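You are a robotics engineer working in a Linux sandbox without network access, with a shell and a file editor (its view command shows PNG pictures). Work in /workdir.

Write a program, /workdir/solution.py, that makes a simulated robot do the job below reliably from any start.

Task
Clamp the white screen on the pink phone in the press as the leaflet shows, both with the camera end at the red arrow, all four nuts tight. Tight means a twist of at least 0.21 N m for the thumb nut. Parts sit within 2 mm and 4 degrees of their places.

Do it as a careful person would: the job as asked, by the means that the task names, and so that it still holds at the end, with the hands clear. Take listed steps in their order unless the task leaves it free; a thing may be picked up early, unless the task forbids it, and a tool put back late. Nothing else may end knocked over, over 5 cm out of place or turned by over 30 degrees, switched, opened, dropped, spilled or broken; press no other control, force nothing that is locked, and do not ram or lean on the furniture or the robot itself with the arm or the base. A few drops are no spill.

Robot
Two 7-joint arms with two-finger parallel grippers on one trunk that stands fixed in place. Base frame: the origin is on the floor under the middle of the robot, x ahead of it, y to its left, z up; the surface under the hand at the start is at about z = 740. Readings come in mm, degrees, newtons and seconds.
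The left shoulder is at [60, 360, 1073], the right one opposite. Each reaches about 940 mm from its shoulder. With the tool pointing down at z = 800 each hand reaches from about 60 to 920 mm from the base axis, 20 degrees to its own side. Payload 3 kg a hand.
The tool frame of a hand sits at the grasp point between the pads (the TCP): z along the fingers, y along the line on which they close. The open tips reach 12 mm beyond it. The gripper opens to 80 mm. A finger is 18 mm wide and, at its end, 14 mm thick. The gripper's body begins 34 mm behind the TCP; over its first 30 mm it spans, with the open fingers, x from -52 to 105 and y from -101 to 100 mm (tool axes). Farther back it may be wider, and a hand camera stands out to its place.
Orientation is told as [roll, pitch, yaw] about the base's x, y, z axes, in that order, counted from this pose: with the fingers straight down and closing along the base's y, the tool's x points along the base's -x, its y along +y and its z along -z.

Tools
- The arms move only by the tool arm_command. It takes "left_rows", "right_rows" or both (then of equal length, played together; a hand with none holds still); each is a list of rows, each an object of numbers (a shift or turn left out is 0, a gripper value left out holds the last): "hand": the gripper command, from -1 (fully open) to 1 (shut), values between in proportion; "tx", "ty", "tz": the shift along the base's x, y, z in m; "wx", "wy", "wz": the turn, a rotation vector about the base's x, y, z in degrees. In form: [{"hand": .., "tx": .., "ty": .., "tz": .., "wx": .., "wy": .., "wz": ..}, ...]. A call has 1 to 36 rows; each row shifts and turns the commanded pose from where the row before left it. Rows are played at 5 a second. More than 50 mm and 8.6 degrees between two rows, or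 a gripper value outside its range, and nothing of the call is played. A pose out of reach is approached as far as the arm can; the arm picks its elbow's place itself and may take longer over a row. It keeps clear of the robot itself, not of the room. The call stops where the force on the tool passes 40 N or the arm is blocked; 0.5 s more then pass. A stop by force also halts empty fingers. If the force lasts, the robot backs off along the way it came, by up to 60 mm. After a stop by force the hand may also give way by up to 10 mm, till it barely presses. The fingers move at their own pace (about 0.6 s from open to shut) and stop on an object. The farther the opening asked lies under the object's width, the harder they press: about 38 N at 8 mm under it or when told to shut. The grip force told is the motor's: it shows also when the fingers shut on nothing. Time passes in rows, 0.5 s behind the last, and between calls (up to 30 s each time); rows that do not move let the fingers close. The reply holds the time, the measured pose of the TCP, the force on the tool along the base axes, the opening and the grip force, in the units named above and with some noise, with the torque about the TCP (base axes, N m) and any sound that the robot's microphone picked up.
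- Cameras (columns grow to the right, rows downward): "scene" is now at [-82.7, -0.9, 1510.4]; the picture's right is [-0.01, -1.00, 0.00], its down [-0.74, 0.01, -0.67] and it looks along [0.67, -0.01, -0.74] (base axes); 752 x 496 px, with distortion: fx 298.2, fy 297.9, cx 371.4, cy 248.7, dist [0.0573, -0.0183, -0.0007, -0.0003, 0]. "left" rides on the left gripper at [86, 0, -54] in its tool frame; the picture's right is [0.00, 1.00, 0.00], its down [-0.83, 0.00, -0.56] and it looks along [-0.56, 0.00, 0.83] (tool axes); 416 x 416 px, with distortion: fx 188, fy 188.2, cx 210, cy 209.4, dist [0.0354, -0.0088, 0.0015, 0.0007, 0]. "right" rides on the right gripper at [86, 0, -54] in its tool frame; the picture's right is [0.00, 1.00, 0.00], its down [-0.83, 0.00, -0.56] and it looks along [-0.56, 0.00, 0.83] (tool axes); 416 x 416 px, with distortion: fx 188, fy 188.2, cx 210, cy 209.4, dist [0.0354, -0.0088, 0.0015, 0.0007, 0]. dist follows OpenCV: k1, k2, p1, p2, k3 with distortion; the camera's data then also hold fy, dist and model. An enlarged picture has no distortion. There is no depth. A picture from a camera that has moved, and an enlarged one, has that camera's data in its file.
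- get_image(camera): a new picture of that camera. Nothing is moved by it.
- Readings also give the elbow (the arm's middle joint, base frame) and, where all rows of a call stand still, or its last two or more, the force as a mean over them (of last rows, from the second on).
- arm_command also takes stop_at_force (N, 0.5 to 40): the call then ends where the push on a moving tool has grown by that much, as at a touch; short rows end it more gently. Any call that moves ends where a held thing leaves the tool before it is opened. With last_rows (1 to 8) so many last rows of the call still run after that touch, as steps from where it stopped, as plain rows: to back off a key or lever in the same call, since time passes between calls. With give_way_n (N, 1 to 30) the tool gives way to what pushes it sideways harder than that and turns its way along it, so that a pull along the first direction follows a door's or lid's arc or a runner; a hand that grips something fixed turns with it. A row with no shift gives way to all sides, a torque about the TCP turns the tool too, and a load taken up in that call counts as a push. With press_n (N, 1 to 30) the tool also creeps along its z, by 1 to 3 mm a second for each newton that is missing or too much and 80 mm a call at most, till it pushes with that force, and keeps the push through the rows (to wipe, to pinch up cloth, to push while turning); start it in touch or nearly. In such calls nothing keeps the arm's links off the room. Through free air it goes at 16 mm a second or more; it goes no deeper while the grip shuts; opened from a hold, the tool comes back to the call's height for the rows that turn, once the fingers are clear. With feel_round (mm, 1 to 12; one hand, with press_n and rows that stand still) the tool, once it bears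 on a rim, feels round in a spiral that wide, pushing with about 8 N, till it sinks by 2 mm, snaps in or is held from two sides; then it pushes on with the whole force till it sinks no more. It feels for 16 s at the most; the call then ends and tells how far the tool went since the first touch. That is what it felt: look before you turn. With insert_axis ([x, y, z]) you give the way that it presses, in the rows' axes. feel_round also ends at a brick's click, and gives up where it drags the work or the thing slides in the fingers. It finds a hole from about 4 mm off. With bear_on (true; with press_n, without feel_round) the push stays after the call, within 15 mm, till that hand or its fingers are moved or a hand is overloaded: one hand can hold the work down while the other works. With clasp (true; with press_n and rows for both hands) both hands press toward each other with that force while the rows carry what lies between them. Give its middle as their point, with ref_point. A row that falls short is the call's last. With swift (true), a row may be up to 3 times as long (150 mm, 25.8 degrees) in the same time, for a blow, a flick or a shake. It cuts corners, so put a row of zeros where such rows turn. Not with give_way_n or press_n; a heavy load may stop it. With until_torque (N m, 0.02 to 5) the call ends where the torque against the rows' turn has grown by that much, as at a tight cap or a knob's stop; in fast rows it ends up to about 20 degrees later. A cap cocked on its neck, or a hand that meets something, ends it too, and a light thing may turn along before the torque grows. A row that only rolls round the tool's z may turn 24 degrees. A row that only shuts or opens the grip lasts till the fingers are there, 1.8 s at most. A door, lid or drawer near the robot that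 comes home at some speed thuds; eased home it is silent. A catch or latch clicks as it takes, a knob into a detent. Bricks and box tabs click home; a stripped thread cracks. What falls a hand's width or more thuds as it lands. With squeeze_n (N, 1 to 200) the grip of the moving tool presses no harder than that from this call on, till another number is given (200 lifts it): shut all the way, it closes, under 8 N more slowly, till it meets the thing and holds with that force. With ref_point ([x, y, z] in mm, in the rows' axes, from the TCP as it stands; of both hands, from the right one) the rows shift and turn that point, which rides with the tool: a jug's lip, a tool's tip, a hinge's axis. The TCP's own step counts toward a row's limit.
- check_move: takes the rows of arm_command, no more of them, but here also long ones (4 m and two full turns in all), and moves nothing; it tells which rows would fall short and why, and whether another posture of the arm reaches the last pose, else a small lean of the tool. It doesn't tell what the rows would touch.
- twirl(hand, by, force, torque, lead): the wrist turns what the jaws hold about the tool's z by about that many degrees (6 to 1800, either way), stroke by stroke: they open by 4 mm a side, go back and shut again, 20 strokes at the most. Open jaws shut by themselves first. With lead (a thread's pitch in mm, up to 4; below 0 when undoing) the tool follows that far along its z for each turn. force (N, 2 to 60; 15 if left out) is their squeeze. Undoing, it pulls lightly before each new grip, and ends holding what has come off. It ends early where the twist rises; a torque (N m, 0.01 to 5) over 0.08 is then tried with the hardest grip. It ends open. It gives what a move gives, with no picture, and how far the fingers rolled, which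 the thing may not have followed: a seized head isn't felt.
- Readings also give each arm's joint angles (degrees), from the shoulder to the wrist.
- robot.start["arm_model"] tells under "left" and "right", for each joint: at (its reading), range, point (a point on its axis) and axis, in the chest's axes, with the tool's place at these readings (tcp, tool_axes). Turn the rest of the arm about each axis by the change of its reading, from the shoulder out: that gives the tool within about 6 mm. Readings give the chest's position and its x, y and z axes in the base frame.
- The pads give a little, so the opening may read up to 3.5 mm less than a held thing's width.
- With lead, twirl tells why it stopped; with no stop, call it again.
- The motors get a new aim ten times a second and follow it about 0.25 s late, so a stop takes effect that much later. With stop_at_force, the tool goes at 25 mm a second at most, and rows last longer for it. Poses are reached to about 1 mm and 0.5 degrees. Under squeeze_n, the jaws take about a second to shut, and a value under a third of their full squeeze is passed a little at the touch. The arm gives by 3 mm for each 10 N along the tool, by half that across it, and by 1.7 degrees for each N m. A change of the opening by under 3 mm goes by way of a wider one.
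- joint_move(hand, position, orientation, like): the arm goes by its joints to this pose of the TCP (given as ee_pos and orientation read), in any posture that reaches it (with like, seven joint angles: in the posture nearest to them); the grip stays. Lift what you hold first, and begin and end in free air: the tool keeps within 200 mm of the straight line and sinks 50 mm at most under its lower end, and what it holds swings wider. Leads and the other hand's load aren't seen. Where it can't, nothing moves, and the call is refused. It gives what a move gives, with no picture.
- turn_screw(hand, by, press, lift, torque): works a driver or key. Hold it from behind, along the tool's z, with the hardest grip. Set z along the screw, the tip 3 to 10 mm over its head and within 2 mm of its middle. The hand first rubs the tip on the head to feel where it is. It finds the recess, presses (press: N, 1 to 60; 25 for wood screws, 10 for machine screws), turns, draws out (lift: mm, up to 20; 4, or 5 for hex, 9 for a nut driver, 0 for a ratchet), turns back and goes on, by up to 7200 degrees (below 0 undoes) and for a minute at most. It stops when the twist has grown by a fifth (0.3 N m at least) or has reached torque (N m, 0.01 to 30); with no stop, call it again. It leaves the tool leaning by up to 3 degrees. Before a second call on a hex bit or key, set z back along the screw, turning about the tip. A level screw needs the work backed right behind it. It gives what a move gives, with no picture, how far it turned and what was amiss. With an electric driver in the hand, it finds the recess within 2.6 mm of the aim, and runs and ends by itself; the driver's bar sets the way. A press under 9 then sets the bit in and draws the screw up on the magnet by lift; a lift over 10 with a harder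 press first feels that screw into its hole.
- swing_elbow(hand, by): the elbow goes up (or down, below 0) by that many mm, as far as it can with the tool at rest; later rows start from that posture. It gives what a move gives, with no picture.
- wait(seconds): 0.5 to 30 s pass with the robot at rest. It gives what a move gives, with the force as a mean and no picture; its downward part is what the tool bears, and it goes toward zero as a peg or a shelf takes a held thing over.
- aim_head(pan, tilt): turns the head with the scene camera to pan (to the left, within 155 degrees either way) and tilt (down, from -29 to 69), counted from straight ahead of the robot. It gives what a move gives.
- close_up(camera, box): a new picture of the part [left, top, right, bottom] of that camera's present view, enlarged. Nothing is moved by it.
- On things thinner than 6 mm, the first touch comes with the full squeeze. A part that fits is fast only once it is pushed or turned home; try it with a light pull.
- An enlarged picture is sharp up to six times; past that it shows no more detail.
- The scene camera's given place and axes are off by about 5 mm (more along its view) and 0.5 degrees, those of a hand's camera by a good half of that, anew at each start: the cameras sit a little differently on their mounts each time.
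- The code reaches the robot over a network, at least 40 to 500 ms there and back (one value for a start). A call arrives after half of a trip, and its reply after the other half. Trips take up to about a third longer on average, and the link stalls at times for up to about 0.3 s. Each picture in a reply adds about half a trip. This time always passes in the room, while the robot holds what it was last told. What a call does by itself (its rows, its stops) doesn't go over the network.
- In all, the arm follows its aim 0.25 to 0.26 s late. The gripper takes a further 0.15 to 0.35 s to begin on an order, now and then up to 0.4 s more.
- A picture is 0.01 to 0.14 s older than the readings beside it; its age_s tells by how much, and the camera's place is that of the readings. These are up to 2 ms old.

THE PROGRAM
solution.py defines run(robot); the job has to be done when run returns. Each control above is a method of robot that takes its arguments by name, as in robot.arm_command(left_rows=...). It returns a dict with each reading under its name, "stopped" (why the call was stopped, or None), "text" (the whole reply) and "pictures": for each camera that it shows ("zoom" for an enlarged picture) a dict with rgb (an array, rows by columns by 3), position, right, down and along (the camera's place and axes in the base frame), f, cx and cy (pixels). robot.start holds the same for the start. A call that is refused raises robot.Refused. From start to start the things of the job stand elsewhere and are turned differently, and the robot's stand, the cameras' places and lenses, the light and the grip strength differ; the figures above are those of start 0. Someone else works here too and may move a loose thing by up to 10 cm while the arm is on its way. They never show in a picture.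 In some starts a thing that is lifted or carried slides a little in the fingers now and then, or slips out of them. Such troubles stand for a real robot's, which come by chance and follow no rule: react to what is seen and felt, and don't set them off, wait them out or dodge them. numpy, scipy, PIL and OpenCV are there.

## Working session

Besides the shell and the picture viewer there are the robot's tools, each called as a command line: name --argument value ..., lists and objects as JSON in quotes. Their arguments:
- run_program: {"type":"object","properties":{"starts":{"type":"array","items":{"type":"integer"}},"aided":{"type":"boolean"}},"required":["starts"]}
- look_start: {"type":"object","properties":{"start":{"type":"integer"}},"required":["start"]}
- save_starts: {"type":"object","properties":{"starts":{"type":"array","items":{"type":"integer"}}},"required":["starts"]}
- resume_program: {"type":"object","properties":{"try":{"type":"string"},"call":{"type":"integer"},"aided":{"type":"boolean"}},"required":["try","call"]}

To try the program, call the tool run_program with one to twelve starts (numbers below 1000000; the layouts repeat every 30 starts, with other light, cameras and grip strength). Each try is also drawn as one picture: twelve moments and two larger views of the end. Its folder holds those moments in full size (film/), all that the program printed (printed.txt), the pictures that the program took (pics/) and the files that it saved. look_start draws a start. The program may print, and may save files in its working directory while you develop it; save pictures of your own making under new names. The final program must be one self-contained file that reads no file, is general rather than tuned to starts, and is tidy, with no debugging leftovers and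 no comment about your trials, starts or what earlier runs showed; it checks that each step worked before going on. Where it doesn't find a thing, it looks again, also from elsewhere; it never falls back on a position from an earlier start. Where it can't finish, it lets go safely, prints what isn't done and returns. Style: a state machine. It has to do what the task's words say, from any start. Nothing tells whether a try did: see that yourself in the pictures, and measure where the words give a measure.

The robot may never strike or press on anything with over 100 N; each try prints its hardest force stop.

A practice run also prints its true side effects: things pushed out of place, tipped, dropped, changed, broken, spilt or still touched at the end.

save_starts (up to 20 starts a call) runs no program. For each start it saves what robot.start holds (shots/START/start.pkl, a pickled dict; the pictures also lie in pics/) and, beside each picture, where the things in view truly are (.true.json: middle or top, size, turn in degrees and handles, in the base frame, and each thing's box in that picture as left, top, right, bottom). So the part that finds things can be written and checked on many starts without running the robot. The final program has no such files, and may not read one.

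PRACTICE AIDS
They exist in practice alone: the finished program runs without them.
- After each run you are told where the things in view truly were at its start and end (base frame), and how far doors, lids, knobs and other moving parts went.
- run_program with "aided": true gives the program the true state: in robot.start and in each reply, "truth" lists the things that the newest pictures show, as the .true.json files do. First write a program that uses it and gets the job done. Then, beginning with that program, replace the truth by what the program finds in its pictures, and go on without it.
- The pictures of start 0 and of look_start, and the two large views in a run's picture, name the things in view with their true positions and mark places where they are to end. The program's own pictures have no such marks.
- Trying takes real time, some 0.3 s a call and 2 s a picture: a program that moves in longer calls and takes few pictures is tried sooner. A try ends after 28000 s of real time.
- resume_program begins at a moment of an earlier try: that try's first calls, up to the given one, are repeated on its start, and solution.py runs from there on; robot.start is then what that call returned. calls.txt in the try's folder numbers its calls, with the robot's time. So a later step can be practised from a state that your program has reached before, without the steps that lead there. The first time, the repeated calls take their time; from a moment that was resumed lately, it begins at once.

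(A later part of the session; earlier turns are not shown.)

```bash
cd /workdir; ls; ls dev runs; wc -l dev/*.py
```

```text
dev
pics
runs
shots
solution.py
start0
dev:
build.py
dbg.py
fit1.py
fit2.py
geo.py
lib0.py
mont.py
p1_geometry.py
p2_vision.py
p3_arm.py
p4_job.py
sol.py
t_plan.py
t_scene.py
tv.py
x1.py
x2.py
x3.py
x4.py
xlib.py

runs:
002_start0
003_start0
004_start0
005_start0
006_start0
007_start0
007_start1
007_start2
007_start3
007_start4
007_start5
007_start6
007_start7
007_start8
007_start9
008_start0
009_start0
010_start0
011_start0
012_start0
013_start0
014_start0
     6 dev/build.py
    53 dev/dbg.py
    33 dev/fit1.py
    40 dev/fit2.py
    98 dev/geo.py
    58 dev/lib0.py
    16 dev/mont.py
   290 dev/p1_geometry.py
   479 dev/p2_vision.py
   244 dev/p3_arm.py
   642 dev/p4_job.py
  1655 dev/sol.py
    24 dev/t_plan.py
    30 dev/t_scene.py
    23 dev/tv.py
    18 dev/x1.py
    25 dev/x2.py
    31 dev/x3.py
    41 dev/x4.py
    29 dev/xlib.py
  3835 total
```

```bash
cd /workdir/dev; cat p1_geometry.py
```

```text
"""Clamp the screen on the phone in the screen press, in the order of the leaflet.

Lengths are in mm, angles in degrees, forces in N; poses are in the robot's base frame
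unless a name says otherwise.
"""
import copy
import dataclasses
import enum
import functools
import itertools
import math
from dataclasses import dataclass

import cv2
import numpy as np
from scipy.ndimage import map_coordinates, maximum_filter1d
from scipy.optimize import least_squares, linear_sum_assignment
from scipy.spatial import ConvexHull
from scipy.spatial.transform import Rotation


# --------------------------------------------------------------------------- geometry

X, Y, Z = np.eye(3)


def turn(rotation_vector):
    return Rotation.from_rotvec(rotation_vector, degrees=True).as_matrix()


def wrap(angle, period=360.0):
    return (angle + period / 2) % period - period / 2


def unit(vectors):
    return vectors / np.maximum(np.linalg.norm(vectors, axis=-1, keepdims=True), 1e-9)


def angle_between(a, b):
    return math.degrees(math.acos(np.clip(np.dot(a, b), -1, 1)))


class Pose:
    """A rigid placement. `pose * other` chains two poses or carries points."""

    def __init__(self, p=(0, 0, 0), R=None):
        self.p = np.array(p, float)
        self.R = np.eye(3) if R is None else np.array(R, float)

    @staticmethod
    def level(x, y, z, yaw):
        return Pose((x, y, z), turn(Z * yaw))

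    def __mul__(self, other):
        if isinstance(other, Pose):
            return Pose(self * other.p, self.R @ other.R)
        return np.asarray(other, float) @ self.R.T + self.p

    def inverse(self):
        return Pose(-self.R.T @ self.p, self.R.T)

    def moved(self, shift=(0, 0, 0), rotation=(0, 0, 0)):
        """Shifted, and turned about its own origin, along the axes of the outer frame."""
        return Pose(self.p + shift, turn(rotation) @ self.R)

    def at_height(self, z):
        return Pose((self.p[0], self.p[1], z), self.R)

    def rotation_to(self, other):
        return Rotation.from_matrix(other.R @ self.R.T).as_rotvec(degrees=True)

    def gap_to(self, other):
        return float(np.linalg.norm(other.p[:2] - self.p[:2]))

    @property
    def yaw(self):
        return math.degrees(math.atan2(self.R[1, 0], self.R[0, 0]))

    @property
    def tilt(self):
        return angle_between(self.R[:, 2], Z)


class Solid:
    """A convex body, given by its corners."""

    def __init__(self, corners):
        self.corners = np.array(corners, float)
        hull = ConvexHull(self.corners)
        self.planes = np.unique(hull.equations.round(6), axis=0)
        self.edges = []
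        for i, neighbours in enumerate(hull.neighbors):
            for j in neighbours:
                one, other = hull.equations[i, :3], hull.equations[j, :3]
                if i < j and one @ other < 0.999:
                    a, b = np.intersect1d(hull.simplices[i], hull.simplices[j])
                    self.edges.append((self.corners[a], self.corners[b], one, other))

    def at(self, pose):
        placed = copy.copy(self)
        normals = self.planes[:, :3] @ pose.R.T
        placed.corners = pose * self.corners
        placed.planes = np.column_stack([normals, self.planes[:, 3] - normals @ pose.p])
        return placed

    def clearance(self, other):
        """A lower bound of the gap between two bodies; below 0 if they may overlap."""
        return max((b.corners @ a.planes[:, :3].T + a.planes[:, 3]).min(axis=0).max()
                   for a, b in ((self, other), (other, self)))

    def first_hit(self, eye, points, grown=0.0):
        """Where the ray from the eye (0) through each point (1) enters; inf if it misses."""
        start = self.planes[:, :3] @ eye + self.planes[:, 3] - grown
        rate = (points - eye) @ self.planes[:, :3].T
        rate[np.abs(rate) < 1e-9] = 1e-9
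        crossing = -start / rate
        enter = np.where(rate < 0, crossing, -np.inf).max(axis=1)
        leave = np.where(rate > 0, crossing, np.inf).min(axis=1)
        return np.where((enter < leave) & (leave > 0), enter, np.inf)


def prism(outline, low, high):
    return Solid([(x, y, z) for x, y in outline for z in (low, high)])


def rectangle(half_x, half_y, x=0.0, y=0.0):
    return [(x + sx * half_x, y + sy * half_y) for sx, sy in ((1, 1), (-1, 1), (-1, -1), (1, -1))]


def rounded_rectangle(half_x, half_y, radius):
    return rectangle(half_x, half_y - radius) + rectangle(half_x - radius, half_y)


def circle(radius, x=0.0, y=0.0, sides=12, phase=0.0):
    angles = np.radians(phase + np.arange(sides) * 360 / sides)
    return list(zip(x + radius * np.cos(angles), y + radius * np.sin(angles)))


def drawn(outline, z):
    """The edges of a figure on a face that looks up."""
    corners = [np.array([x, y, z], float) for x, y in outline]
    return [(a, b, Z, Z) for a, b in zip(corners, corners[1:] + corners[:1])]


class Shape:
    """A thing as convex solids, with sample points on the edges that a camera can find."""

    def __init__(self, solids, edges=None, spacing=2.0, yellow=False):
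        self.solids, self.yellow = solids, yellow
        self.corners = np.vstack([solid.corners for solid in solids])
        self.low, self.high = self.corners.min(axis=0), self.corners.max(axis=0)
        self.middle = (self.low + self.high) / 2
        self.radius = np.linalg.norm(self.high - self.low) / 2
        if edges is None:
            edges = [edge for solid in solids for edge in solid.edges]
        samples = []
        for a, b, one, other in edges:
            length = np.linalg.norm(b - a)
            count = max(1, int((length - 2) / spacing))
            for offset in (np.arange(count) - (count - 1) / 2) * spacing:
                samples.append(((a + b) / 2 + offset * unit(b - a), unit(b - a), one, other))
        self.points, self.tangents, self.face_a, self.face_b = np.array(samples).transpose(1, 0, 2)

    def at(self, pose):
        return [solid.at(pose) for solid in self.solids]


# --------------------------------------------------------------------------- the kit

ROUGH_TABLE_Z = 740.0
SIGNS = ((1, 1), (-1, 1), (-1, -1), (1, -1))

# The press: origin in the middle of its top face, x towards the red arrow.
PRESS_THICKNESS = 14.0
SOCKETS = [(64.0 * sx, 31.0 * sy) for sx, sy in SIGNS]
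SOCKET_DEPTH = 5.0
POSTS = [(30.0 * sx, 48.0 * sy) for sx, sy in SIGNS]
POST_HEIGHT = 55.0
ARROW = [(79.5, 12.0), (79.5, -12.0), (92.3, 0.0)]
SOCKET_EDGES = [edge for x, y in SOCKETS for edge in drawn(rectangle(10.25, 10.25, x, y), 0)]
PRESS_SLAB = prism(rounded_rectangle(95, 65, 6), -PRESS_THICKNESS, 0)
POST_SOLIDS = [prism(circle(radius, x, y), 0, height) for x, y in POSTS
               for radius, height in ((5.5, 30), (4.0, POST_HEIGHT))]


def long_edges(solid):
    """The level edges of a slab, without its rounded corners."""
    return [edge for edge in solid.edges
            if abs(edge[0][2] - edge[1][2]) < 0.1 and np.linalg.norm(edge[0] - edge[1]) > 12]


def slab(half_width, thickness, radius, marks=()):
    body = prism(rounded_rectangle(62, half_width, radius), 0, thickness)
    return Shape([body], long_edges(body) + [e for mark in marks for e in drawn(mark, thickness)], 2.5)


def corner_stop():
    """A square foot with two walls, on its +x and +y sides, bevelled at the top."""
    profile = ((10, 5), (10, 31), (1, 31), (-1.5, 26), (-1.5, 5))
    wall = np.array([(x, y, z) for x, z in profile for y in (-10, 10)], float)
    foot = prism(rectangle(9.85, 9.85), 0.6, 5)
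    return Shape([foot, Solid(wall), Solid(wall[:, [1, 0, 2]])], spacing=1.5, yellow=True)


PRESS_OUTLINE = [edge for edge in long_edges(PRESS_SLAB) if edge[0][2] == 0] + drawn(ARROW, 0)
PRESS = Shape([PRESS_SLAB] + POST_SOLIDS, PRESS_OUTLINE, 2.5)
EMPTY_PRESS = Shape([PRESS_SLAB] + POST_SOLIDS, SOCKET_EDGES)

# The parts: origin in the middle of the underside, x towards the camera end.
SHAPES = {
    "corner stop": corner_stop(),
    "black pad": slab(29, 5, 6),
    "phone": slab(29, 8, 7, [rectangle(33, 17.9, -12, -6.1), rectangle(16, 16.9, 40.6, -7.1)]),
    "screen": slab(29, 3, 7, [rectangle(48.8, 26, -1, 0)]),
    "red pad": slab(29, 5, 6),
    "pressure plate": slab(29, 10, 6),
    "clamp bar": slab(10, 10, 0.5, [circle(4.8, x) for x in (-48, 48)]),
    "thumb nut": Shape([prism(circle(13.8), 5, 14), prism(circle(8), 0, 5)], spacing=1.2, yellow=True),
}
LAYERS = ("black pad", "phone", "screen", "red pad", "pressure plate")
SMALL_PARTS = ("corner stop", "thumb nut")


def face(middle, ends, half_width, end_start):
    """Coloured fields of a top face: (colour, half length, half width, x of the middle)."""
    return [(middle, 20, 0.4 * half_width, 0)] + [
        (ends, (60.5 - end_start) / 2, 0.7 * half_width, sign * (60.5 + end_start) / 2) for sign in (1, -1)]


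FACES = {
    "black pad": face("dark", "dark", 29, 52),
    "phone": face("dark", "pink", 29, 57.5),
    "screen": face("dark", "light", 29, 52),
    "red pad": face("red", "red", 29, 52),
    "pressure plate": face("light", "light", 29, 52),
    "clamp bar": face("blue", "blue", 10, 54),
}

# The flat parts are laid out on risers, on thin boards.
BOARD_THICKNESS = 5.0
RISER_HEIGHT = 15.0
TRAY_HEIGHT = 72.0

# The leaflet: origin in the middle of its foot, leaning away along x.
LEAFLET_SIZE = (420.0, 300.0)
LEAFLET_LEAN = 30.0
LEAFLET_FOOT = 5.0
LEAFLET_ROWS = (7.9, 95.1, 182.3, 269.5)
LEAFLET_COLUMNS = (-200.6, -100.3, 0.0, 100.3, 200.6)


def on_leaflet(across, up):
    lean = math.radians(LEAFLET_LEAN)
    across, up = np.broadcast_arrays(across, up)
    return np.stack([up * math.sin(lean), across, LEAFLET_FOOT + up * math.cos(lean)], axis=-1).reshape(-1, 3)


LEAFLET_FACE = on_leaflet(np.array([[-0.5], [0.5]]) * LEAFLET_SIZE[0], np.array([0, LEAFLET_SIZE[1]]))
LEAFLET = Solid(np.vstack([LEAFLET_FACE, LEAFLET_FACE * (1, 1, 0)]))


# --------------------------------------------------------------------------- the gripper

TOOL_DOWN = np.diag([-1.0, 1.0, -1.0])
FINGER_TIP = 12.0
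MOUNT = Pose((86, 0, -54), np.array([[0, 1, 0], [-0.8271, 0, -0.5621], [-0.5621, 0, 0.8271]]).T)
PALM = [
    Solid([(x, y, z) for z, half in ((-34, 19), (-100, 32)) for x, y in rectangle(half, 102)]),
    prism(rectangle(13, 18, x=-40), -86, -44),
    prism(circle(90), -250, -100),
]
CAMERA_BODY = prism(rectangle(19, 15, x=87), -90, -36)


@functools.cache
def fingers(opening):
    """Both fingers in the tool's frame, each as its pad and its shank."""
    solids = []
    for side in (1, -1):
        def ring(z, half_x, inner, outer):
            return [(x, side * (opening / 2 + y), z) for x in (-half_x, half_x) for y in (inner, outer)]
        solids.append(Solid(ring(FINGER_TIP, 9, 0, 14) + ring(-7, 9, 0, 15)))
        solids.append(Solid(ring(-7, 9, 6, 15) + ring(-26, 11, 10, 27) + ring(-34, 11, 10, 27)))
    return solids


def gripper_at(tool, opening, with_camera=True):
    return [solid.at(tool) for solid in fingers(round(opening)) + PALM + [CAMERA_BODY] * with_camera]
```

```bash
cd /workdir/dev; cat p2_vision.py
```

```text
# --------------------------------------------------------------------------- pictures

class View:
    """One picture with the pose of its camera and whatever hides part of it."""

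    def __init__(self, picture, pose=None, hidden_by=(), grey=None):
        axes = np.array([picture["right"], picture["down"], picture["along"]], float).T
        self.pose = pose or Pose(picture["position"], Rotation.from_matrix(axes).as_matrix())
        self.hidden_by = list(hidden_by)
        self.rgb = cv2.GaussianBlur(np.asarray(picture["rgb"], np.float32), (0, 0), 0.8)
        self.size = np.array(self.rgb.shape[1::-1])
        self.focal = np.array([picture["f"], picture.get("fy", picture["f"])], float)
        self.centre = np.array([picture["cx"], picture["cy"]], float)
        self.distortion = np.array(picture.get("dist", np.zeros(5)), float)
        self.grey = self.commonest_grey() if grey is None else grey

    def project(self, points, pose=None):
        local = (pose or self.pose).inverse() * points
        flat = local[..., :2] / np.maximum(local[..., 2:], 1.0)
        if self.distortion.any():
            k1, k2, p1, p2 = self.distortion[:4]
            x, y = flat[..., 0], flat[..., 1]
            r2 = np.minimum(x * x + y * y, 3.0)
            gain = 1 + k1 * r2 + k2 * r2 * r2
            flat = np.stack([x * gain + 2 * p1 * x * y + p2 * (r2 + 2 * x * x),
                             y * gain + 2 * p2 * x * y + p1 * (r2 + 2 * y * y)], axis=-1)
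        return self.centre + self.focal * flat

    def on_plane(self, pixel, z):
        matrix = np.array([[self.focal[0], 0, self.centre[0]], [0, self.focal[1], self.centre[1]], [0, 0, 1]])
        flat = cv2.undistortPoints(np.array([[pixel]], float), matrix, self.distortion)[0, 0]
        ray = self.pose.R @ np.append(flat, 1)
        return self.pose.p + ray * (z - self.pose.p[2]) / min(ray[2], -1e-3)

    def pixels_per_mm(self, point):
        return self.focal[0] / max(1.0, (point - self.pose.p) @ self.pose.R[:, 2])

    def inside(self, pixels, margin=2):
        return ((pixels > margin) & (pixels < self.size - 1 - margin)).all(axis=-1)

    def sees(self, points):
        free = self.inside(self.project(points))
        for solid in self.hidden_by:
            free &= solid.first_hit(self.pose.p, points, grown=1.0) > 1
        return free

    def sample(self, pixels):
        where = [pixels[..., 1], pixels[..., 0]]
        return np.stack([map_coordinates(self.rgb[..., c], where, order=1, mode="nearest")
                         for c in range(3)], axis=-1)

    def colours(self, points):
        """The colours of those of the points that are in sight."""
        return self.sample(self.project(points[self.sees(points)]))

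    def commonest_grey(self):
        """The colour of neutral grey in this picture, taken from the table and the press."""
        pixels = self.rgb[::4, ::4].reshape(-1, 3) + 1
        spread = np.ptp(pixels, axis=1) / pixels.max(axis=1)
        plain = pixels[(spread <= max(0.25, np.quantile(spread, 0.1))) & (pixels.min(axis=1) > 50)]
        return np.median(plain if len(plain) else pixels, axis=0)


def yellowness(rgb):
    return 0.4 * rgb[..., 0] + 0.6 * rgb[..., 1] - rgb[..., 2]


def patch(x_range, y_range, z, step=1.0):
    x, y = np.meshgrid(np.arange(x_range[0], x_range[1] + 1e-6, step),
                       np.arange(y_range[0], y_range[1] + 1e-6, step))
    return np.stack([x, y, np.full_like(x, z)], axis=-1).reshape(-1, 3).astype(float)


# --------------------------------------------------------------------------- fitting shapes

class EdgeProbe:
    """Short lines across the edges of a shape, where a view would show them at a pose."""

    STEP = 0.5

    def __init__(self, view, shape, pose, reach_mm):
        self.view = view
        eye = pose.inverse() * view.pose.p
        sight = unit(eye - shape.points)
        facing_a, facing_b = ((sight * face).sum(axis=1) > 0.02 for face in (shape.face_a, shape.face_b))
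        outward = unit(np.cross(shape.tangents, sight))
        outward *= np.where((outward * (shape.face_a + shape.face_b)).sum(axis=1) < 0, -1, 1)[:, None]
        usable = (facing_a ^ facing_b) if shape.yellow else (facing_a | facing_b)
        for solid in shape.solids:
            if shape.yellow:
                usable &= np.isinf(solid.first_hit(eye, shape.points + 0.4 * outward))
            else:
                usable &= solid.first_hit(eye, shape.points, grown=0.3) > 0.97
        usable &= view.sees(pose * shape.points)
        self.points = shape.points[usable]
        self.lengthwise = np.abs(shape.tangents[usable, 0]) > 0.7
        self.pixels = view.project(pose * self.points)
        along = unit(view.project(pose * (self.points + 0.2 * shape.tangents[usable])) - self.pixels)
        across = view.project(pose * (self.points + 0.2 * outward[usable])) - self.pixels
        self.normals = unit(across - along * (across * along).sum(axis=1, keepdims=True))
        self.scale = view.pixels_per_mm(pose * shape.middle)
        self.half = int(max(2.0, reach_mm * self.scale) / self.STEP) + 1
        offsets = np.arange(-self.half - 2, self.half + 3) * self.STEP
        lines = self.pixels[:, None] + offsets[:, None] * self.normals[:, None]
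        colour = np.mean([view.sample(lines + k * along[:, None]) for k in (-1.2, 0, 1.2)], axis=0)
        inner, outer = colour[:, :-4], colour[:, 4:]
        step = yellowness(inner - outer).clip(0) if shape.yellow else np.linalg.norm(inner - outer, axis=2)
        self.strength = step / (0.05 * (inner + outer).mean(axis=2) + 5)

    def shift(self, pose, camera=None):
        """How far, in pixels, each point lies along its line when the shape is at this pose."""
        return ((self.view.project(pose * self.points, camera) - self.pixels) * self.normals).sum(axis=1)

    def find(self):
        """Notes where each line crosses its best edge, and whether there is one."""
        offsets = np.arange(-self.half, self.half + 1)
        weighted = self.strength * np.exp(-0.7 * (offsets / self.half) ** 2)
        best = np.clip(weighted.argmax(axis=1), 1, 2 * self.half - 1)
        before, peak, after = (self.strength[np.arange(len(best)), best + k] for k in (-1, 0, 1))
        fraction = np.clip(0.5 * (before - after) / np.minimum(before - 2 * peak + after, -1e-6), -1, 1)
        self.found = (best - self.half + fraction) * self.STEP
        self.good = (peak > 0.6) & (peak >= np.maximum(before, after) * 0.97)
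        return self

    def errors(self, pose, camera=None):
        return ((self.shift(pose, camera) - self.found) / self.scale)[self.good]

    def agrees(self, pose):
        return self.good & (np.abs(self.shift(pose) - self.found) < max(0.45 * self.scale, 1.2))


def twisted(pose, pivot, twist):
    """The pose shifted by twist[:3] and turned by twist[3:] about the pivot."""
    rotation = turn(twist[3:])
    return Pose(pivot + twist[:3] + rotation @ (pose.p - pivot), rotation @ pose.R)


def freedoms(shift=(0, 0, 0), rotation=(0, 0, 0), axes=np.eye(3)):
    """The twists by which a pose may be wrong: so many mm along, and degrees about, three axes."""
    rows = [np.append(axes[:, i] * size, np.zeros(3)) for i, size in enumerate(shift) if size]
    rows += [np.append(np.zeros(3), axes[:, i] * size) for i, size in enumerate(rotation) if size]
    return np.array(rows)


def search_pose(views, shape, pose, free):
    """The pose within three freedoms at which the shape's edges lie on most edges in the views."""
    pivot = pose * shape.middle
    steps = np.linspace(-1, 1, 21)
    grid = np.array(list(itertools.product(steps, repeat=len(free))), np.float32)
    sizes = np.linalg.norm(free[:, :3], axis=1) + np.radians(np.linalg.norm(free[:, 3:], axis=1)) * shape.radius
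    votes = -0.5 * (grid ** 2).sum(axis=1)
    for view in views:
        probe = EdgeProbe(view, shape, pose, sizes.sum())
        if not len(probe.points):
            continue
        slopes = np.array([probe.shift(twisted(pose, pivot, 0.1 * twist)) * 10 for twist in free], np.float32)
        slack = max(1, round(0.05 * sizes.max() * probe.scale / probe.STEP))
        support = maximum_filter1d(np.tanh(0.6 * probe.strength), 2 * slack + 1, axis=1)
        index = np.clip(np.rint(grid @ slopes / probe.STEP).astype(int) + probe.half, 0, 2 * probe.half)
        votes = votes + support[np.arange(len(support)), index].sum(axis=1)
    return twisted(pose, pivot, grid[votes.argmax()] @ free)


def refine_pose(views, shape, pose, free, reaches=(1.5, 0.8, 0.5)):
    """The nearby pose that fits the edges best, and the share of the edges that agree with it."""
    start, pivot = pose, pose * shape.middle
    amounts = np.zeros(len(free))
    for reach in reaches:
        probes = [EdgeProbe(view, shape, pose, reach).find() for view in views]
        if sum(probe.good.sum() for probe in probes) < 10:
            return pose, 0.0

        def residuals(trial):
            moved = twisted(start, pivot, trial @ free)
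            return np.concatenate([probe.errors(moved) for probe in probes] + [0.15 * trial])

        amounts = least_squares(residuals, amounts, loss="soft_l1", f_scale=0.15).x
        pose = twisted(start, pivot, amounts @ free)
    agreeing = np.concatenate([probe.agrees(pose) for probe in probes])
    lengthwise = np.concatenate([probe.lengthwise for probe in probes])
    shares = [(agreeing[group].sum() + agreeing.mean()) / (group.sum() + 1) for group in (lengthwise, ~lengthwise)]
    return pose, math.sqrt(shares[0] * shares[1])


def fit_pose(views, shape, pose, wide, fine=None):
    """Searches within the wide freedoms, then refines with the fine ones added."""
    pose = search_pose(views, shape, pose, wide)
    pose = search_pose(views, shape, pose, 0.25 * wide)
    return refine_pose(views, shape, pose, wide if fine is None else np.vstack([wide, fine]))


def on_table(shift, yaw):
    return freedoms((shift, shift, 0), (0, 0, yaw))


# --------------------------------------------------------------------------- finding things

DEBUG=0
HALF_TURN = Pose.level(0, 0, 0, 180)


@dataclass(eq=False)
class Part:
    """A part of the kit at a pose, with the share of its edges that a picture confirmed."""
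    name: str
    pose: Pose
    quality: float = 0.0

    @property
    def shape(self):
        return SHAPES[self.name]

    @property
    def middle(self):
        return self.pose * self.shape.middle

    def gap_to(self, other):
        return float(np.linalg.norm((self.middle - other.middle)[:2]))


def colour_classes(rgb, grey):
    """For each colour of the kit, which of these pixels have it."""
    balanced = rgb / grey + 0.02
    red, green, blue = np.moveaxis(balanced, -1, 0)
    most, least = balanced.max(axis=-1), balanced.min(axis=-1)
    return {
        "blue": (blue > 1.9 * red) & (blue > 1.2 * green) & (blue > 0.4),
        "red": (red > 1.7 * np.maximum(green, blue)) & (blue > 0.7 * green) & (red > 0.4),
        "pink": (red > 1.15 * green) & (blue > 1.05 * green) & (blue > 0.55 * red) & (red > 0.45),
        "yellow": (blue < 0.58 * green) & (green > 0.62 * red) & (green < 1.1 * red) & (red > 0.3),
        "green": green > 1.25 * red,
        "dark": most < 0.62,
        "light": (least > 0.68) & (most < 1.3 * least),
    }


def colour_share(view, points, colour):
    """The share of the visible points that have this colour, or None if too few are in sight."""
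    colours = view.colours(points)
    return float(colour_classes(colours, view.grey)[colour].mean()) if len(colours) > 0.3 * len(points) else None


def face_match(view, part):
    """How well the worst of the visible fields of a flat part's face has its colour."""
    shares = [colour_share(view, part.pose * patch((x - half_x, x + half_x), (-half_y, half_y), part.shape.high[2]),
                           colour) for colour, half_x, half_y, x in FACES[part.name]]
    return min((share for share in shares if share is not None), default=0.0)


def find_figures(view, centre, reach, figures):
    """The likeliest poses, near the centre and at its height, of each figure (rectangles, fields)."""
    cell = 2.0
    count = int(reach / cell)
    axis = np.arange(-count, count + 1) * cell
    grid = np.stack(np.meshgrid(axis, axis, [0], indexing="ij"), axis=-1)[:, :, 0]
    candidates = [[] for _ in figures]

    def mean_over(image, half_x, half_y, x, y):
        means = cv2.blur(image, (int(2 * half_y / cell) | 1, int(2 * half_x / cell) | 1))
        return np.roll(means, (-round(x / cell), -round(y / cell)), (0, 1))

    pixels = view.project(grid + centre).astype(np.float32)
    top = cv2.remap(view.rgb, pixels[..., 0], pixels[..., 1], cv2.INTER_LINEAR, borderMode=cv2.BORDER_REPLICATE)
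    classes = colour_classes(top, view.grey)
    colours = {field[0] for _, fields in figures for field in fields}
    for yaw in np.arange(-90, 90, 3.0):
        def upright(image):
            matrix = cv2.getRotationMatrix2D((count, count), -yaw, 1)
            return cv2.warpAffine(image.astype(np.float32), matrix, top.shape[:2], borderMode=cv2.BORDER_REPLICATE)
        image, masks = upright(top), {colour: upright(classes[colour]) for colour in colours}
        level = cv2.transform(image, np.full((1, 3), 0.1)) + 12
        steps = [np.sqrt(cv2.transform(cv2.Sobel(image, -1, k, 1 - k, ksize=1) ** 2, np.ones((1, 3)))) / level
                 for k in (0, 1)]
        ends, flanks = (cv2.dilate(np.tanh(1.5 * np.maximum(0, steps[k] - steps[1 - k])),
                                   np.ones((3, 1) if k == 0 else (1, 3))) for k in (0, 1))
        for found, (rectangles, fields) in zip(candidates, figures):
            cues = [mean_over(masks[colour], half_x, half_y, x, 0) for colour, half_x, half_y, x in fields]
            for (half_x, half_y, x, y), sign in itertools.product(rectangles, (1, -1)):
                cues.append(mean_over(ends, 0, 0.85 * half_y, x + sign * half_x, y))
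                cues.append(mean_over(flanks, 0.85 * half_x, 0, x, y + sign * half_y))
            score = np.exp(np.mean(np.log(np.maximum(cues, 0.002)), axis=0))
            peaks = np.argwhere((score == cv2.dilate(score, np.ones((9, 9)))) & (score > 0.3))
            found += [(score[i, j], Pose.level(*centre, yaw) * Pose((axis[i], axis[j], 0))) for i, j in peaks]
    results = []
    for found in candidates:
        kept = []
        for score, pose in sorted(found, key=lambda candidate: -candidate[0])[:400]:
            if len(kept) < 6 and all(pose.gap_to(other) > 16 for _, other in kept):
                kept.append((score, pose))
        results.append(kept)
    return results


def camera_end_sign(view, part):
    """+1 if the camera end of the phone or screen is at the pose's +x end, -1 if not, 0 if unclear."""
    z = part.shape.high[2]
    scores = []
    for end in (part.pose, part.pose * HALF_TURN):
        if part.name == "phone":
            scores.append(colour_share(view, end * patch((34, 56), (-24, 24), z), "green"))
        else:
            bezel = view.colours(end * patch((53, 58), (-10, 10), z, 0.5)).mean(axis=1)
            scores.append(1 - np.quantile(bezel, 0.3) / np.quantile(bezel, 0.85) if len(bezel) > 200 else None)
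    if None in scores or abs(scores[0] - scores[1]) < 0.06:
        return 0
    return 1 if scores[0] > scores[1] else -1


def find_slabs(view, centre, reach, names, wanted):
    """The flat parts whose undersides lie at about the centre's height, where wanted(place) holds."""
    figures = [([(62, SHAPES[name].high[1], 0, 0)], FACES[name]) for name in names]
    parts = []
    for name, found in zip(names, find_figures(view, centre + 6 * Z, reach, figures)):
        for score, pose in found:
            if wanted(pose.p) and score > 0.6 * found[0][0]:
                ends = [pose, pose * HALF_TURN] if name in ("phone", "screen") else [pose]
                fits = [Part(name, *fit_pose([view], SHAPES[name], end.at_height(centre[2]), on_table(7, 3)))
                        for end in ends]
                part = max(fits, key=lambda fit: fit.quality + (len(fits) > 1 and camera_end_sign(view, fit)))
                print('   ',name,pose.p.round(),round(score,2),round(part.quality,2),round(face_match(view,part),2)) if DEBUG else 0
                if part.quality > 0.35 and face_match(view, part) > 0.4:
                    parts.append(Part(name, part.pose, (2 * score + part.quality) / 3))
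    kept = []
    for part in sorted(parts, key=lambda part: -part.quality):
        if all(part.gap_to(other) > 18 for other in kept):
            kept.append(part)
    return kept


def find_press(view, centre, reach, empty):
    """The pose of the press, known by its outline and its red arrow, or None."""
    rectangles = [(95, 65, 0, 0)] + [(10.25, 10.25, x, y) for x, y in SOCKETS if empty]
    for _, pose in find_figures(view, centre, reach, [(rectangles, [])])[0]:
        for turned in (pose, pose * HALF_TURN):
            turned, quality = fit_pose([view], EMPTY_PRESS if empty else PRESS, turned, on_table(6, 3))
            if quality > 0.5 and (colour_share(view, turned * patch((81, 86), (-4, 4), 0), "red") or 0) > 0.4:
                return turned
    return None


def find_leaflet(view, press):
    """The pose of the leaflet behind the press, known by its ruled grid of drawings, or None."""
    rules = np.vstack([on_leaflet(np.linspace(-195, 195, 14), up) for up in LEAFLET_ROWS]
                      + [on_leaflet(across, np.linspace(105, 260, 8)) for across in LEAFLET_COLUMNS])
    drawings = np.vstack([on_leaflet(np.array([-152, -50, 50, 152]) + aside, up)
                          for up in (135, 222) for aside in (-15, 0, 15)]
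                         + [on_leaflet(np.array([45, 10, -95, -130, -155]), 48)])
    grey = view.rgb.mean(axis=2)
    paper = cv2.morphologyEx(grey, cv2.MORPH_CLOSE, np.ones((5, 5)))
    line = np.minimum((paper - grey) / (paper + 5), 0.06) / 0.06

    def contrast(read):
        lanes = np.quantile(read(paper, rules), 0.2, axis=1)
        return (lanes - read(grey, drawings).mean(axis=1)) / (lanes + 30)

    def best(around, reach, step, yaws, score):
        places = patch((-reach[0], reach[0]), (-reach[1], reach[1]), 0, step) + around
        scored = []
        for yaw in yaws:
            def read(image, points):
                pixels = view.project(points @ turn(Z * yaw).T + places[:, None]).astype(np.float32)
                return cv2.remap(image, pixels[..., 0], pixels[..., 1], cv2.INTER_LINEAR,
                                 borderMode=cv2.BORDER_REPLICATE)
            scores = score(read)
            scored.append((scores.max(), yaw, *places[scores.argmax()]))
        value, yaw, x, y, z = max(scored)
        return value, Pose.level(x, y, z, yaw)

    def ruled(read):
        return read(line, rules).mean(axis=1) + contrast(read)

    _, pose = best(press.p + (210, 0, -PRESS_THICKNESS), (150, 240), 10, np.arange(-27, 28, 3), contrast)
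    _, pose = best(pose.p, (30, 16), 2, pose.yaw + np.arange(-8, 8.1, 1), ruled)
    value, pose = best(pose.p, (3, 3), 0.5, pose.yaw + np.arange(-1, 1.1, 0.25), ruled)
    return pose if value > 0.8 else None


# The faces that a small part can rest on, as turns from upright.
RESTING_TURNS = {
    "corner stop": [(0, 0, 0), (90, 0, 0), (-90, 0, 0), (0, 90, 0), (0, -90, 0), (180, 0, 0)],
    "thumb nut": [(0, 0, 0), (90, 0, 0)],
}


def resting_pose(name, rotation, x, y, z, yaw):
    """The pose of a part that rests on a surface, with its middle over (x, y)."""
    shape = SHAPES[name]
    matrix = turn(Z * yaw) @ turn(rotation)
    drop = 0 if not any(rotation) else (shape.corners @ matrix.T)[:, 2].min()
    return Pose(np.array([x, y, z - drop]) - (matrix @ shape.middle) * (1, 1, 0), matrix)


def silhouette(view, shape, pose, origin, size):
    mask = np.zeros(size[::-1], np.uint8)
    for solid in shape.solids:
        hull = cv2.convexHull(np.rint((view.project(pose * solid.corners) - origin) * 16).astype(np.int32))
        cv2.fillConvexPoly(mask, hull, 1, shift=4)
    return mask


def match_small_part(view, mask, pixel, z, fallen):
    """The stop or nut whose silhouette explains the yellow round this pixel best."""
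    place = view.on_plane(pixel, z + 12)
    scale = view.pixels_per_mm(place)
    half, slack = int(30 * scale) + 4, int(16 * scale)
    padded = cv2.copyMakeBorder(mask, *[half + slack] * 4, cv2.BORDER_CONSTANT).astype(np.float32)
    column, row = np.rint(pixel).astype(int)
    window = padded[row:row + 2 * (half + slack) + 1, column:column + 2 * (half + slack) + 1]
    rim = np.ones((2 * max(1, round(2 * scale)) + 1,) * 2, np.uint8)
    matches = []
    for name, rotations in RESTING_TURNS.items():
        for rotation in rotations if fallen else rotations[:1]:
            span = 360 if name == "corner stop" else 180 if any(rotation) else 30
            for yaw in range(0, span, 15):
                pose = resting_pose(name, rotation, place[0], place[1], z, yaw)
                body = silhouette(view, SHAPES[name], pose, (column - half, row - half), (2 * half + 1,) * 2)
                ring = cv2.dilate(body, rim) - body
                template = (body / max(1, body.sum()) - 0.4 * ring / max(1, ring.sum())).astype(np.float32)
                _, score, _, offset = cv2.minMaxLoc(cv2.matchTemplate(window, template, cv2.TM_CCORR))
                shift = view.on_plane(np.add(pixel, offset) - slack, z + 12) - place
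                matches.append((score, len(matches), name, pose.moved(shift)))
    parts = []
    for score, _, name, pose in sorted(matches, reverse=True)[:8]:
        if score > 0.65:
            pose, quality = refine_pose([view], SHAPES[name], pose, on_table(4, 15), (2.5, 1.5, 0.8, 0.5))
            parts.append(Part(name, pose, quality))
    return max(parts, key=lambda part: part.quality, default=None)


def find_small_parts(view, z, wanted, known=(), fallen=False):
    """The stops and nuts in a view, other than the known ones, where wanted(place) holds."""
    def cover(part):
        margin = 2 * round(1 + 2 * view.pixels_per_mm(part.middle)) + 1
        return cv2.dilate(silhouette(view, part.shape, part.pose, (0, 0), tuple(view.size)), np.ones((margin, margin)))

    mask = colour_classes(view.rgb, view.grey)["yellow"].astype(np.uint8)
    unexplained = mask.copy()
    for part in known:
        unexplained[cover(part) > 0] = 0
    parts = []
    for _ in range(40):
        filled = cv2.morphologyEx(unexplained, cv2.MORPH_CLOSE, np.ones((3, 3), np.uint8))
        count, labels, stats, centres = cv2.connectedComponentsWithStats(filled)
        blobs = []
        for i in range(1, count):
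            place = view.on_plane(centres[i], z + 12)
            area = stats[i, cv2.CC_STAT_AREA] / view.pixels_per_mm(place) ** 2
            if 220 < area < 7000 and wanted(place):
                blobs.append((area, i))
        if not blobs:
            break
        area, i = min(blobs)
        blob = (labels == i).astype(np.uint8)
        pixel = centres[i] if area < 1100 else cv2.minMaxLoc(cv2.distanceTransform(blob, cv2.DIST_L2, 3))[3]
        part = match_small_part(view, mask, np.array(pixel, float), z, fallen)
        if part and part.quality > 0.45 and all(part.gap_to(other) > 15 for other in [*parts, *known]):
            parts.append(part)
            blob = cover(part)
        unexplained[blob > 0] = 0
    return parts


def measure_part(views, part, heights, doubt):
    """A part that lies within so many mm of its supposed pose, measured from close by."""
    pose, quality = fit_pose(views, part.shape, part.pose, on_table(doubt, min(3 * doubt, 150 * doubt / part.shape.radius / 3)),
                             freedoms((0, 0, 1)))
    rests = [z for z in heights if abs(z - pose.p[2]) < 1.5 and pose.tilt < 1]
    if rests:
        pose, quality = refine_pose(views, part.shape, pose.at_height(rests[0]), on_table(1, 1))
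    return Part(part.name, pose, quality)


def measure_in_hand(view, shape, tool, held):
    """A held part's pose in the tool's frame: it may have slid along the pads or turned between them."""
    pose, quality = fit_pose([view], shape, tool * held, freedoms((4, 0, 2.5), (0, 5, 0), tool.R),
                             freedoms((0, 0.5, 0), (0.5, 0, 0.7), tool.R))
    return tool.inverse() * pose, quality
```

```bash
cd /workdir/dev; cat p3_arm.py
```

```text
# --------------------------------------------------------------------------- the arms

class Setback(Exception):
    """A step did not work out, and the work has to be looked at afresh."""


def tool_pose(x, y, z, yaw, lean=(0, 0, 0)):
    """The tool pointing down, turned by yaw and then leant by a rotation vector."""
    return Pose((x, y, z), turn(lean) @ turn(Z * yaw) @ TOOL_DOWN)


def yaw_and_lean(tool):
    lean = unit(np.cross(-Z, tool.R[:, 2])) * angle_between(-Z, tool.R[:, 2])
    return Pose(R=turn(-lean) @ tool.R @ TOOL_DOWN).yaw, lean


class Link:
    """The robot, with its newest readings."""

    def __init__(self, robot):
        self.robot = robot
        self.readings = dict(robot.start)

    def call(self, control, **arguments):
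        try:
            reply = getattr(self.robot, control)(**arguments)
        except self.robot.Refused as refusal:
            raise Setback(f"{control} was refused: {refusal}") from refusal
        self.readings.update(reply)
        return reply

    def close_up(self, camera, lens, points):
        """An enlarged picture of that part of a camera's view which holds these points."""
        pixels = lens.project(points)
        low, high = pixels.min(axis=0), pixels.max(axis=0)
        half = lens.size / 2 * np.clip(((high - low) / lens.size).max(), 0.17, 0.995)
        middle = np.clip((low + high) / 2, half, lens.size - half)
        box = [int(value) for value in (*(middle - half), *(middle + half))]
        return self.call("close_up", camera=camera, box=box)["pictures"]["zoom"]


class SceneCamera:
    """The camera in the head."""

    AIMS = (None, (0, 48), (-12, 56), (12, 42))

    def __init__(self, link):
        self.link = link
        self.lens = View(link.robot.start["pictures"]["scene"])
        self.correction = Pose()

    def views_of(self, centre):
        """Views of the table round the centre: with the head as it is, then turned other ways."""
        for aim in self.AIMS:
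            if aim:
                self.link.call("aim_head", pan=aim[0], tilt=aim[1])
                self.lens = View(self.link.call("get_image", camera="scene")["pictures"]["scene"])
            corners = centre + np.array([(-290, 340, 0), (-290, -340, 0), (260, 0, 170)])
            view = View(self.link.close_up("scene", self.lens, corners))
            view.pose = view.pose * self.correction
            yield view

    def correct(self, seen, true):
        """Takes out the camera's error, given where it saw a thing and where that truly is."""
        camera = self.lens.pose
        self.correction = camera.inverse() * true * seen.inverse() * camera * self.correction


class Arm:
    """One arm with its gripper and its camera."""

    STILL = {"tx": 0.0}
    REACH = 795.0
    WRIST_RANGE = (-192.0, 102.0)
    EASY_JOINTS = [9.0, 3.0, 5.0, 125.0, 0.0, 51.0, 15.0]

    def __init__(self, link, name):
        self.link, self.name = link, name
        self.side = 1 if name == "left" else -1
        self.shoulder = np.array([60.0, 360.0 * self.side])
        self.lens = View(link.robot.start["pictures"][name])
        self.mount = MOUNT
        self.grey = None
        self.parked = False

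    def reading(self, what):
        return self.link.readings[f"{self.name}_{what}"]

    @property
    def pose(self):
        rotation = Rotation.from_euler("xyz", self.reading("orientation"), degrees=True)
        return Pose(self.reading("ee_pos"), rotation.as_matrix() @ TOOL_DOWN)

    @property
    def opening(self):
        return self.reading("width")

    def bearing(self, tool):
        offset = tool.p[:2] - self.shoulder
        return math.degrees(math.atan2(offset[1], offset[0]))

    def wrist_angle(self, tool):
        """About what the last joint reads with the tool at this pose."""
        return wrap(self.side * (yaw_and_lean(tool)[0] - self.bearing(tool)) + 45) - 45

    def stretch(self, tool):
        return float(np.linalg.norm((tool * (0, 0, -200))[:2] - self.shoulder))

    def reaches(self, tool):
        low, high = self.WRIST_RANGE
        return low < self.wrist_angle(tool) < high and 250 < self.stretch(tool) < self.REACH

    def rows_between(self, start, goal, step, turn_step=8.0):
        """A straight line, turning the way round that the wrist can follow."""
        yaws = [self.bearing(tool) + self.side * self.wrist_angle(tool) for tool in (start, goal)]
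        leans = [yaw_and_lean(tool)[1] for tool in (start, goal)]
        angle = abs(yaws[1] - yaws[0]) + np.linalg.norm(leans[1] - leans[0])
        count = max(1, math.ceil(np.linalg.norm(goal.p - start.p) / step), math.ceil(angle / turn_step))
        way = [tool_pose(*(start.p + s * (goal.p - start.p)), yaws[0] + s * (yaws[1] - yaws[0]),
                         leans[0] + s * (leans[1] - leans[0])) for s in np.linspace(0, 1, count + 1)]
        return [dict(zip(("tx", "ty", "tz", "wx", "wy", "wz"),
                         map(float, (*(b.p - a.p) / 1000, *a.rotation_to(b)))))
                for a, b in zip(way, way[1:])]

    def play(self, rows, **options):
        """Plays the rows; tells why they were stopped, or None."""
        self.parked = False
        for first in range(0, len(rows), 36):
            reply = self.link.call("arm_command", **{f"{self.name}_rows": rows[first:first + 36]}, **options)
            if reply["stopped"]:
                return reply["stopped"]
        return None

    def move(self, *goals, step=40.0, **options):
        poses = [self.pose, *goals]
        rows = [row for a, b in zip(poses, poses[1:]) for row in self.rows_between(a, b, step)]
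        return self.play(rows + [self.STILL], **options)

    def travel(self, goal, height):
        """Goes to the goal by way of a safe height."""
        way = [pose.at_height(height) for pose in (self.pose, goal) if pose.p[2] < height - 1]
        stopped = self.move(*way, goal)
        if stopped or np.linalg.norm(self.pose.p - goal.p) > 8 or np.linalg.norm(self.pose.rotation_to(goal)) > 4:
            raise Setback(f"the {self.name} hand did not get where it was sent ({stopped})")

    def lower(self, goal, guarded=20.0):
        """Goes down to the goal, feeling for a touch on the last stretch; tells why it stopped short."""
        if self.pose.p[2] > goal.p[2] + guarded + 5:
            stopped = self.move(goal.moved(Z * guarded))
            if stopped:
                return stopped
        return self.move(goal, step=5.0, stop_at_force=7)

    def rise(self, height, gently=12.0):
        """Goes straight up, slowly at first."""
        start = self.pose
        if start.p[2] < height - 1:
            clear = start.at_height(min(height, start.p[2] + gently))
            stopped = self.play(self.rows_between(start, clear, 6.0)
                                + self.rows_between(clear, start.at_height(height), 30.0))
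            if stopped:
                raise Setback(f"the {self.name} hand was stopped on its way up ({stopped})")

    def set_opening(self, opening):
        self.play([{"hand": float(np.clip(1 - opening / 40, -1, 1))}] + [self.STILL] * 2)

    def feel_into(self, force, reach):
        """Presses on, feeling round for the way in."""
        self.play([self.STILL] * 10, press_n=force, feel_round=reach)

    def twirl(self, by, lead, torque):
        self.parked = False
        return self.link.call("twirl", hand=self.name, by=by, lead=lead, torque=torque)

    def park(self):
        """Goes aside, out of the other arm's way and out of the scene camera's sight of the work."""
        if not self.parked:
            rest = tool_pose(450, 460 * self.side, 1020, 0)
            self.travel(rest, 960)
            self.link.call("joint_move", hand=self.name, position=rest.p.tolist(), orientation=[0, 0, 0],
                           like=self.EASY_JOINTS)
            self.parked = True

    def look(self, points, hidden_by=()):
        """A view of these points from the hand's camera."""
        self.lens.pose = self.pose * self.mount
        picture = self.link.close_up(self.name, self.lens, points)
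        own = gripper_at(self.pose, self.opening, with_camera=False)
        return View(picture, self.pose * self.mount, own + list(hidden_by), self.grey)


def box_round(pose, shape, margin):
    """The corners of a box that holds a shape with a margin round it."""
    spare = np.array([margin, margin, 1.0])
    return pose * np.array(list(itertools.product(*zip(shape.low - spare, shape.high + spare))))


def calibrate_camera(arm, press):
    """Finds how the hand's camera sits on its mount, from several sights of the empty press.

    Returns the pose of the press, which is measured along with it.
    """
    sockets = Shape([prism(rectangle(75, 42), -1, 0)])
    views, tools = [], []
    for yaw, lean, height in ((0, 0, 115), (0, 22, 105), (-60, -14, 125), (-140, 0, 115)):
        yaw *= arm.side
        camera = tool_pose(0, 0, 0, yaw, turn(Z * yaw) @ Y * lean)
        sight = (camera * MOUNT).p + camera.R @ unit(np.array([-0.25, 0, 1.0])) * 10
        ray = sight - (camera * MOUNT).p
        spot = (camera * MOUNT).p + ray * (-height - (camera * MOUNT).p[2]) / ray[2]
        tool = camera.moved(press.p - spot)
        shortfall = max(0.0, arm.stretch(tool) - arm.REACH + 15)
        tool = tool.moved(shortfall * unit(np.append(arm.shoulder - tool.p[:2], 0)))
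        arm.travel(tool, press.p[2] + 115)
        views.append(arm.look(box_round(press, sockets, 18 if not views else 8)))
        tools.append(arm.pose)
        if len(views) == 1:
            press, _ = fit_pose(views, EMPTY_PRESS, press, on_table(18, 4))
    seen = [fit_pose([view], EMPTY_PRESS, press, on_table(10, 2), freedoms((0, 0, 4), (1, 1, 0)))[0] for view in views]
    probes = [EdgeProbe(view, EMPTY_PRESS, pose, 0.8).find() for view, pose in zip(views, seen)]

    def unpack(values):
        return MOUNT * Pose(values[:3], turn(values[3:6])), press.moved(values[6:9], Z * values[9])

    def residuals(values):
        mount, pose = unpack(values)
        errors = [probe.errors(pose, tool * mount) for probe, tool in zip(probes, tools)]
        return np.concatenate(errors + [values[:6] * (0.05, 0.05, 0.05, 0.3, 0.3, 0.3)])

    values = np.zeros(10)
    for scale in (1.0, 0.2, 0.15):
        values = least_squares(residuals, values, loss="soft_l1", f_scale=scale).x
        mount, pose = unpack(values)
        for view, tool in zip(views, tools):
            view.pose = tool * mount
        probes = [EdgeProbe(view, EMPTY_PRESS, pose, 0.8).find() for view in views]
    errors = np.abs(residuals(values))
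    print('calib', arm.name, values.round(2), pose.p.round(2), round(pose.yaw, 2), len(errors), np.median(errors).round(3))
    if len(errors) < 200 or np.median(errors) > 0.3:
        raise Setback(f"the {arm.name} camera could not be calibrated on the press")
    arm.mount, arm.grey = mount, np.median([view.grey for view in views], axis=0)
    return pose
```

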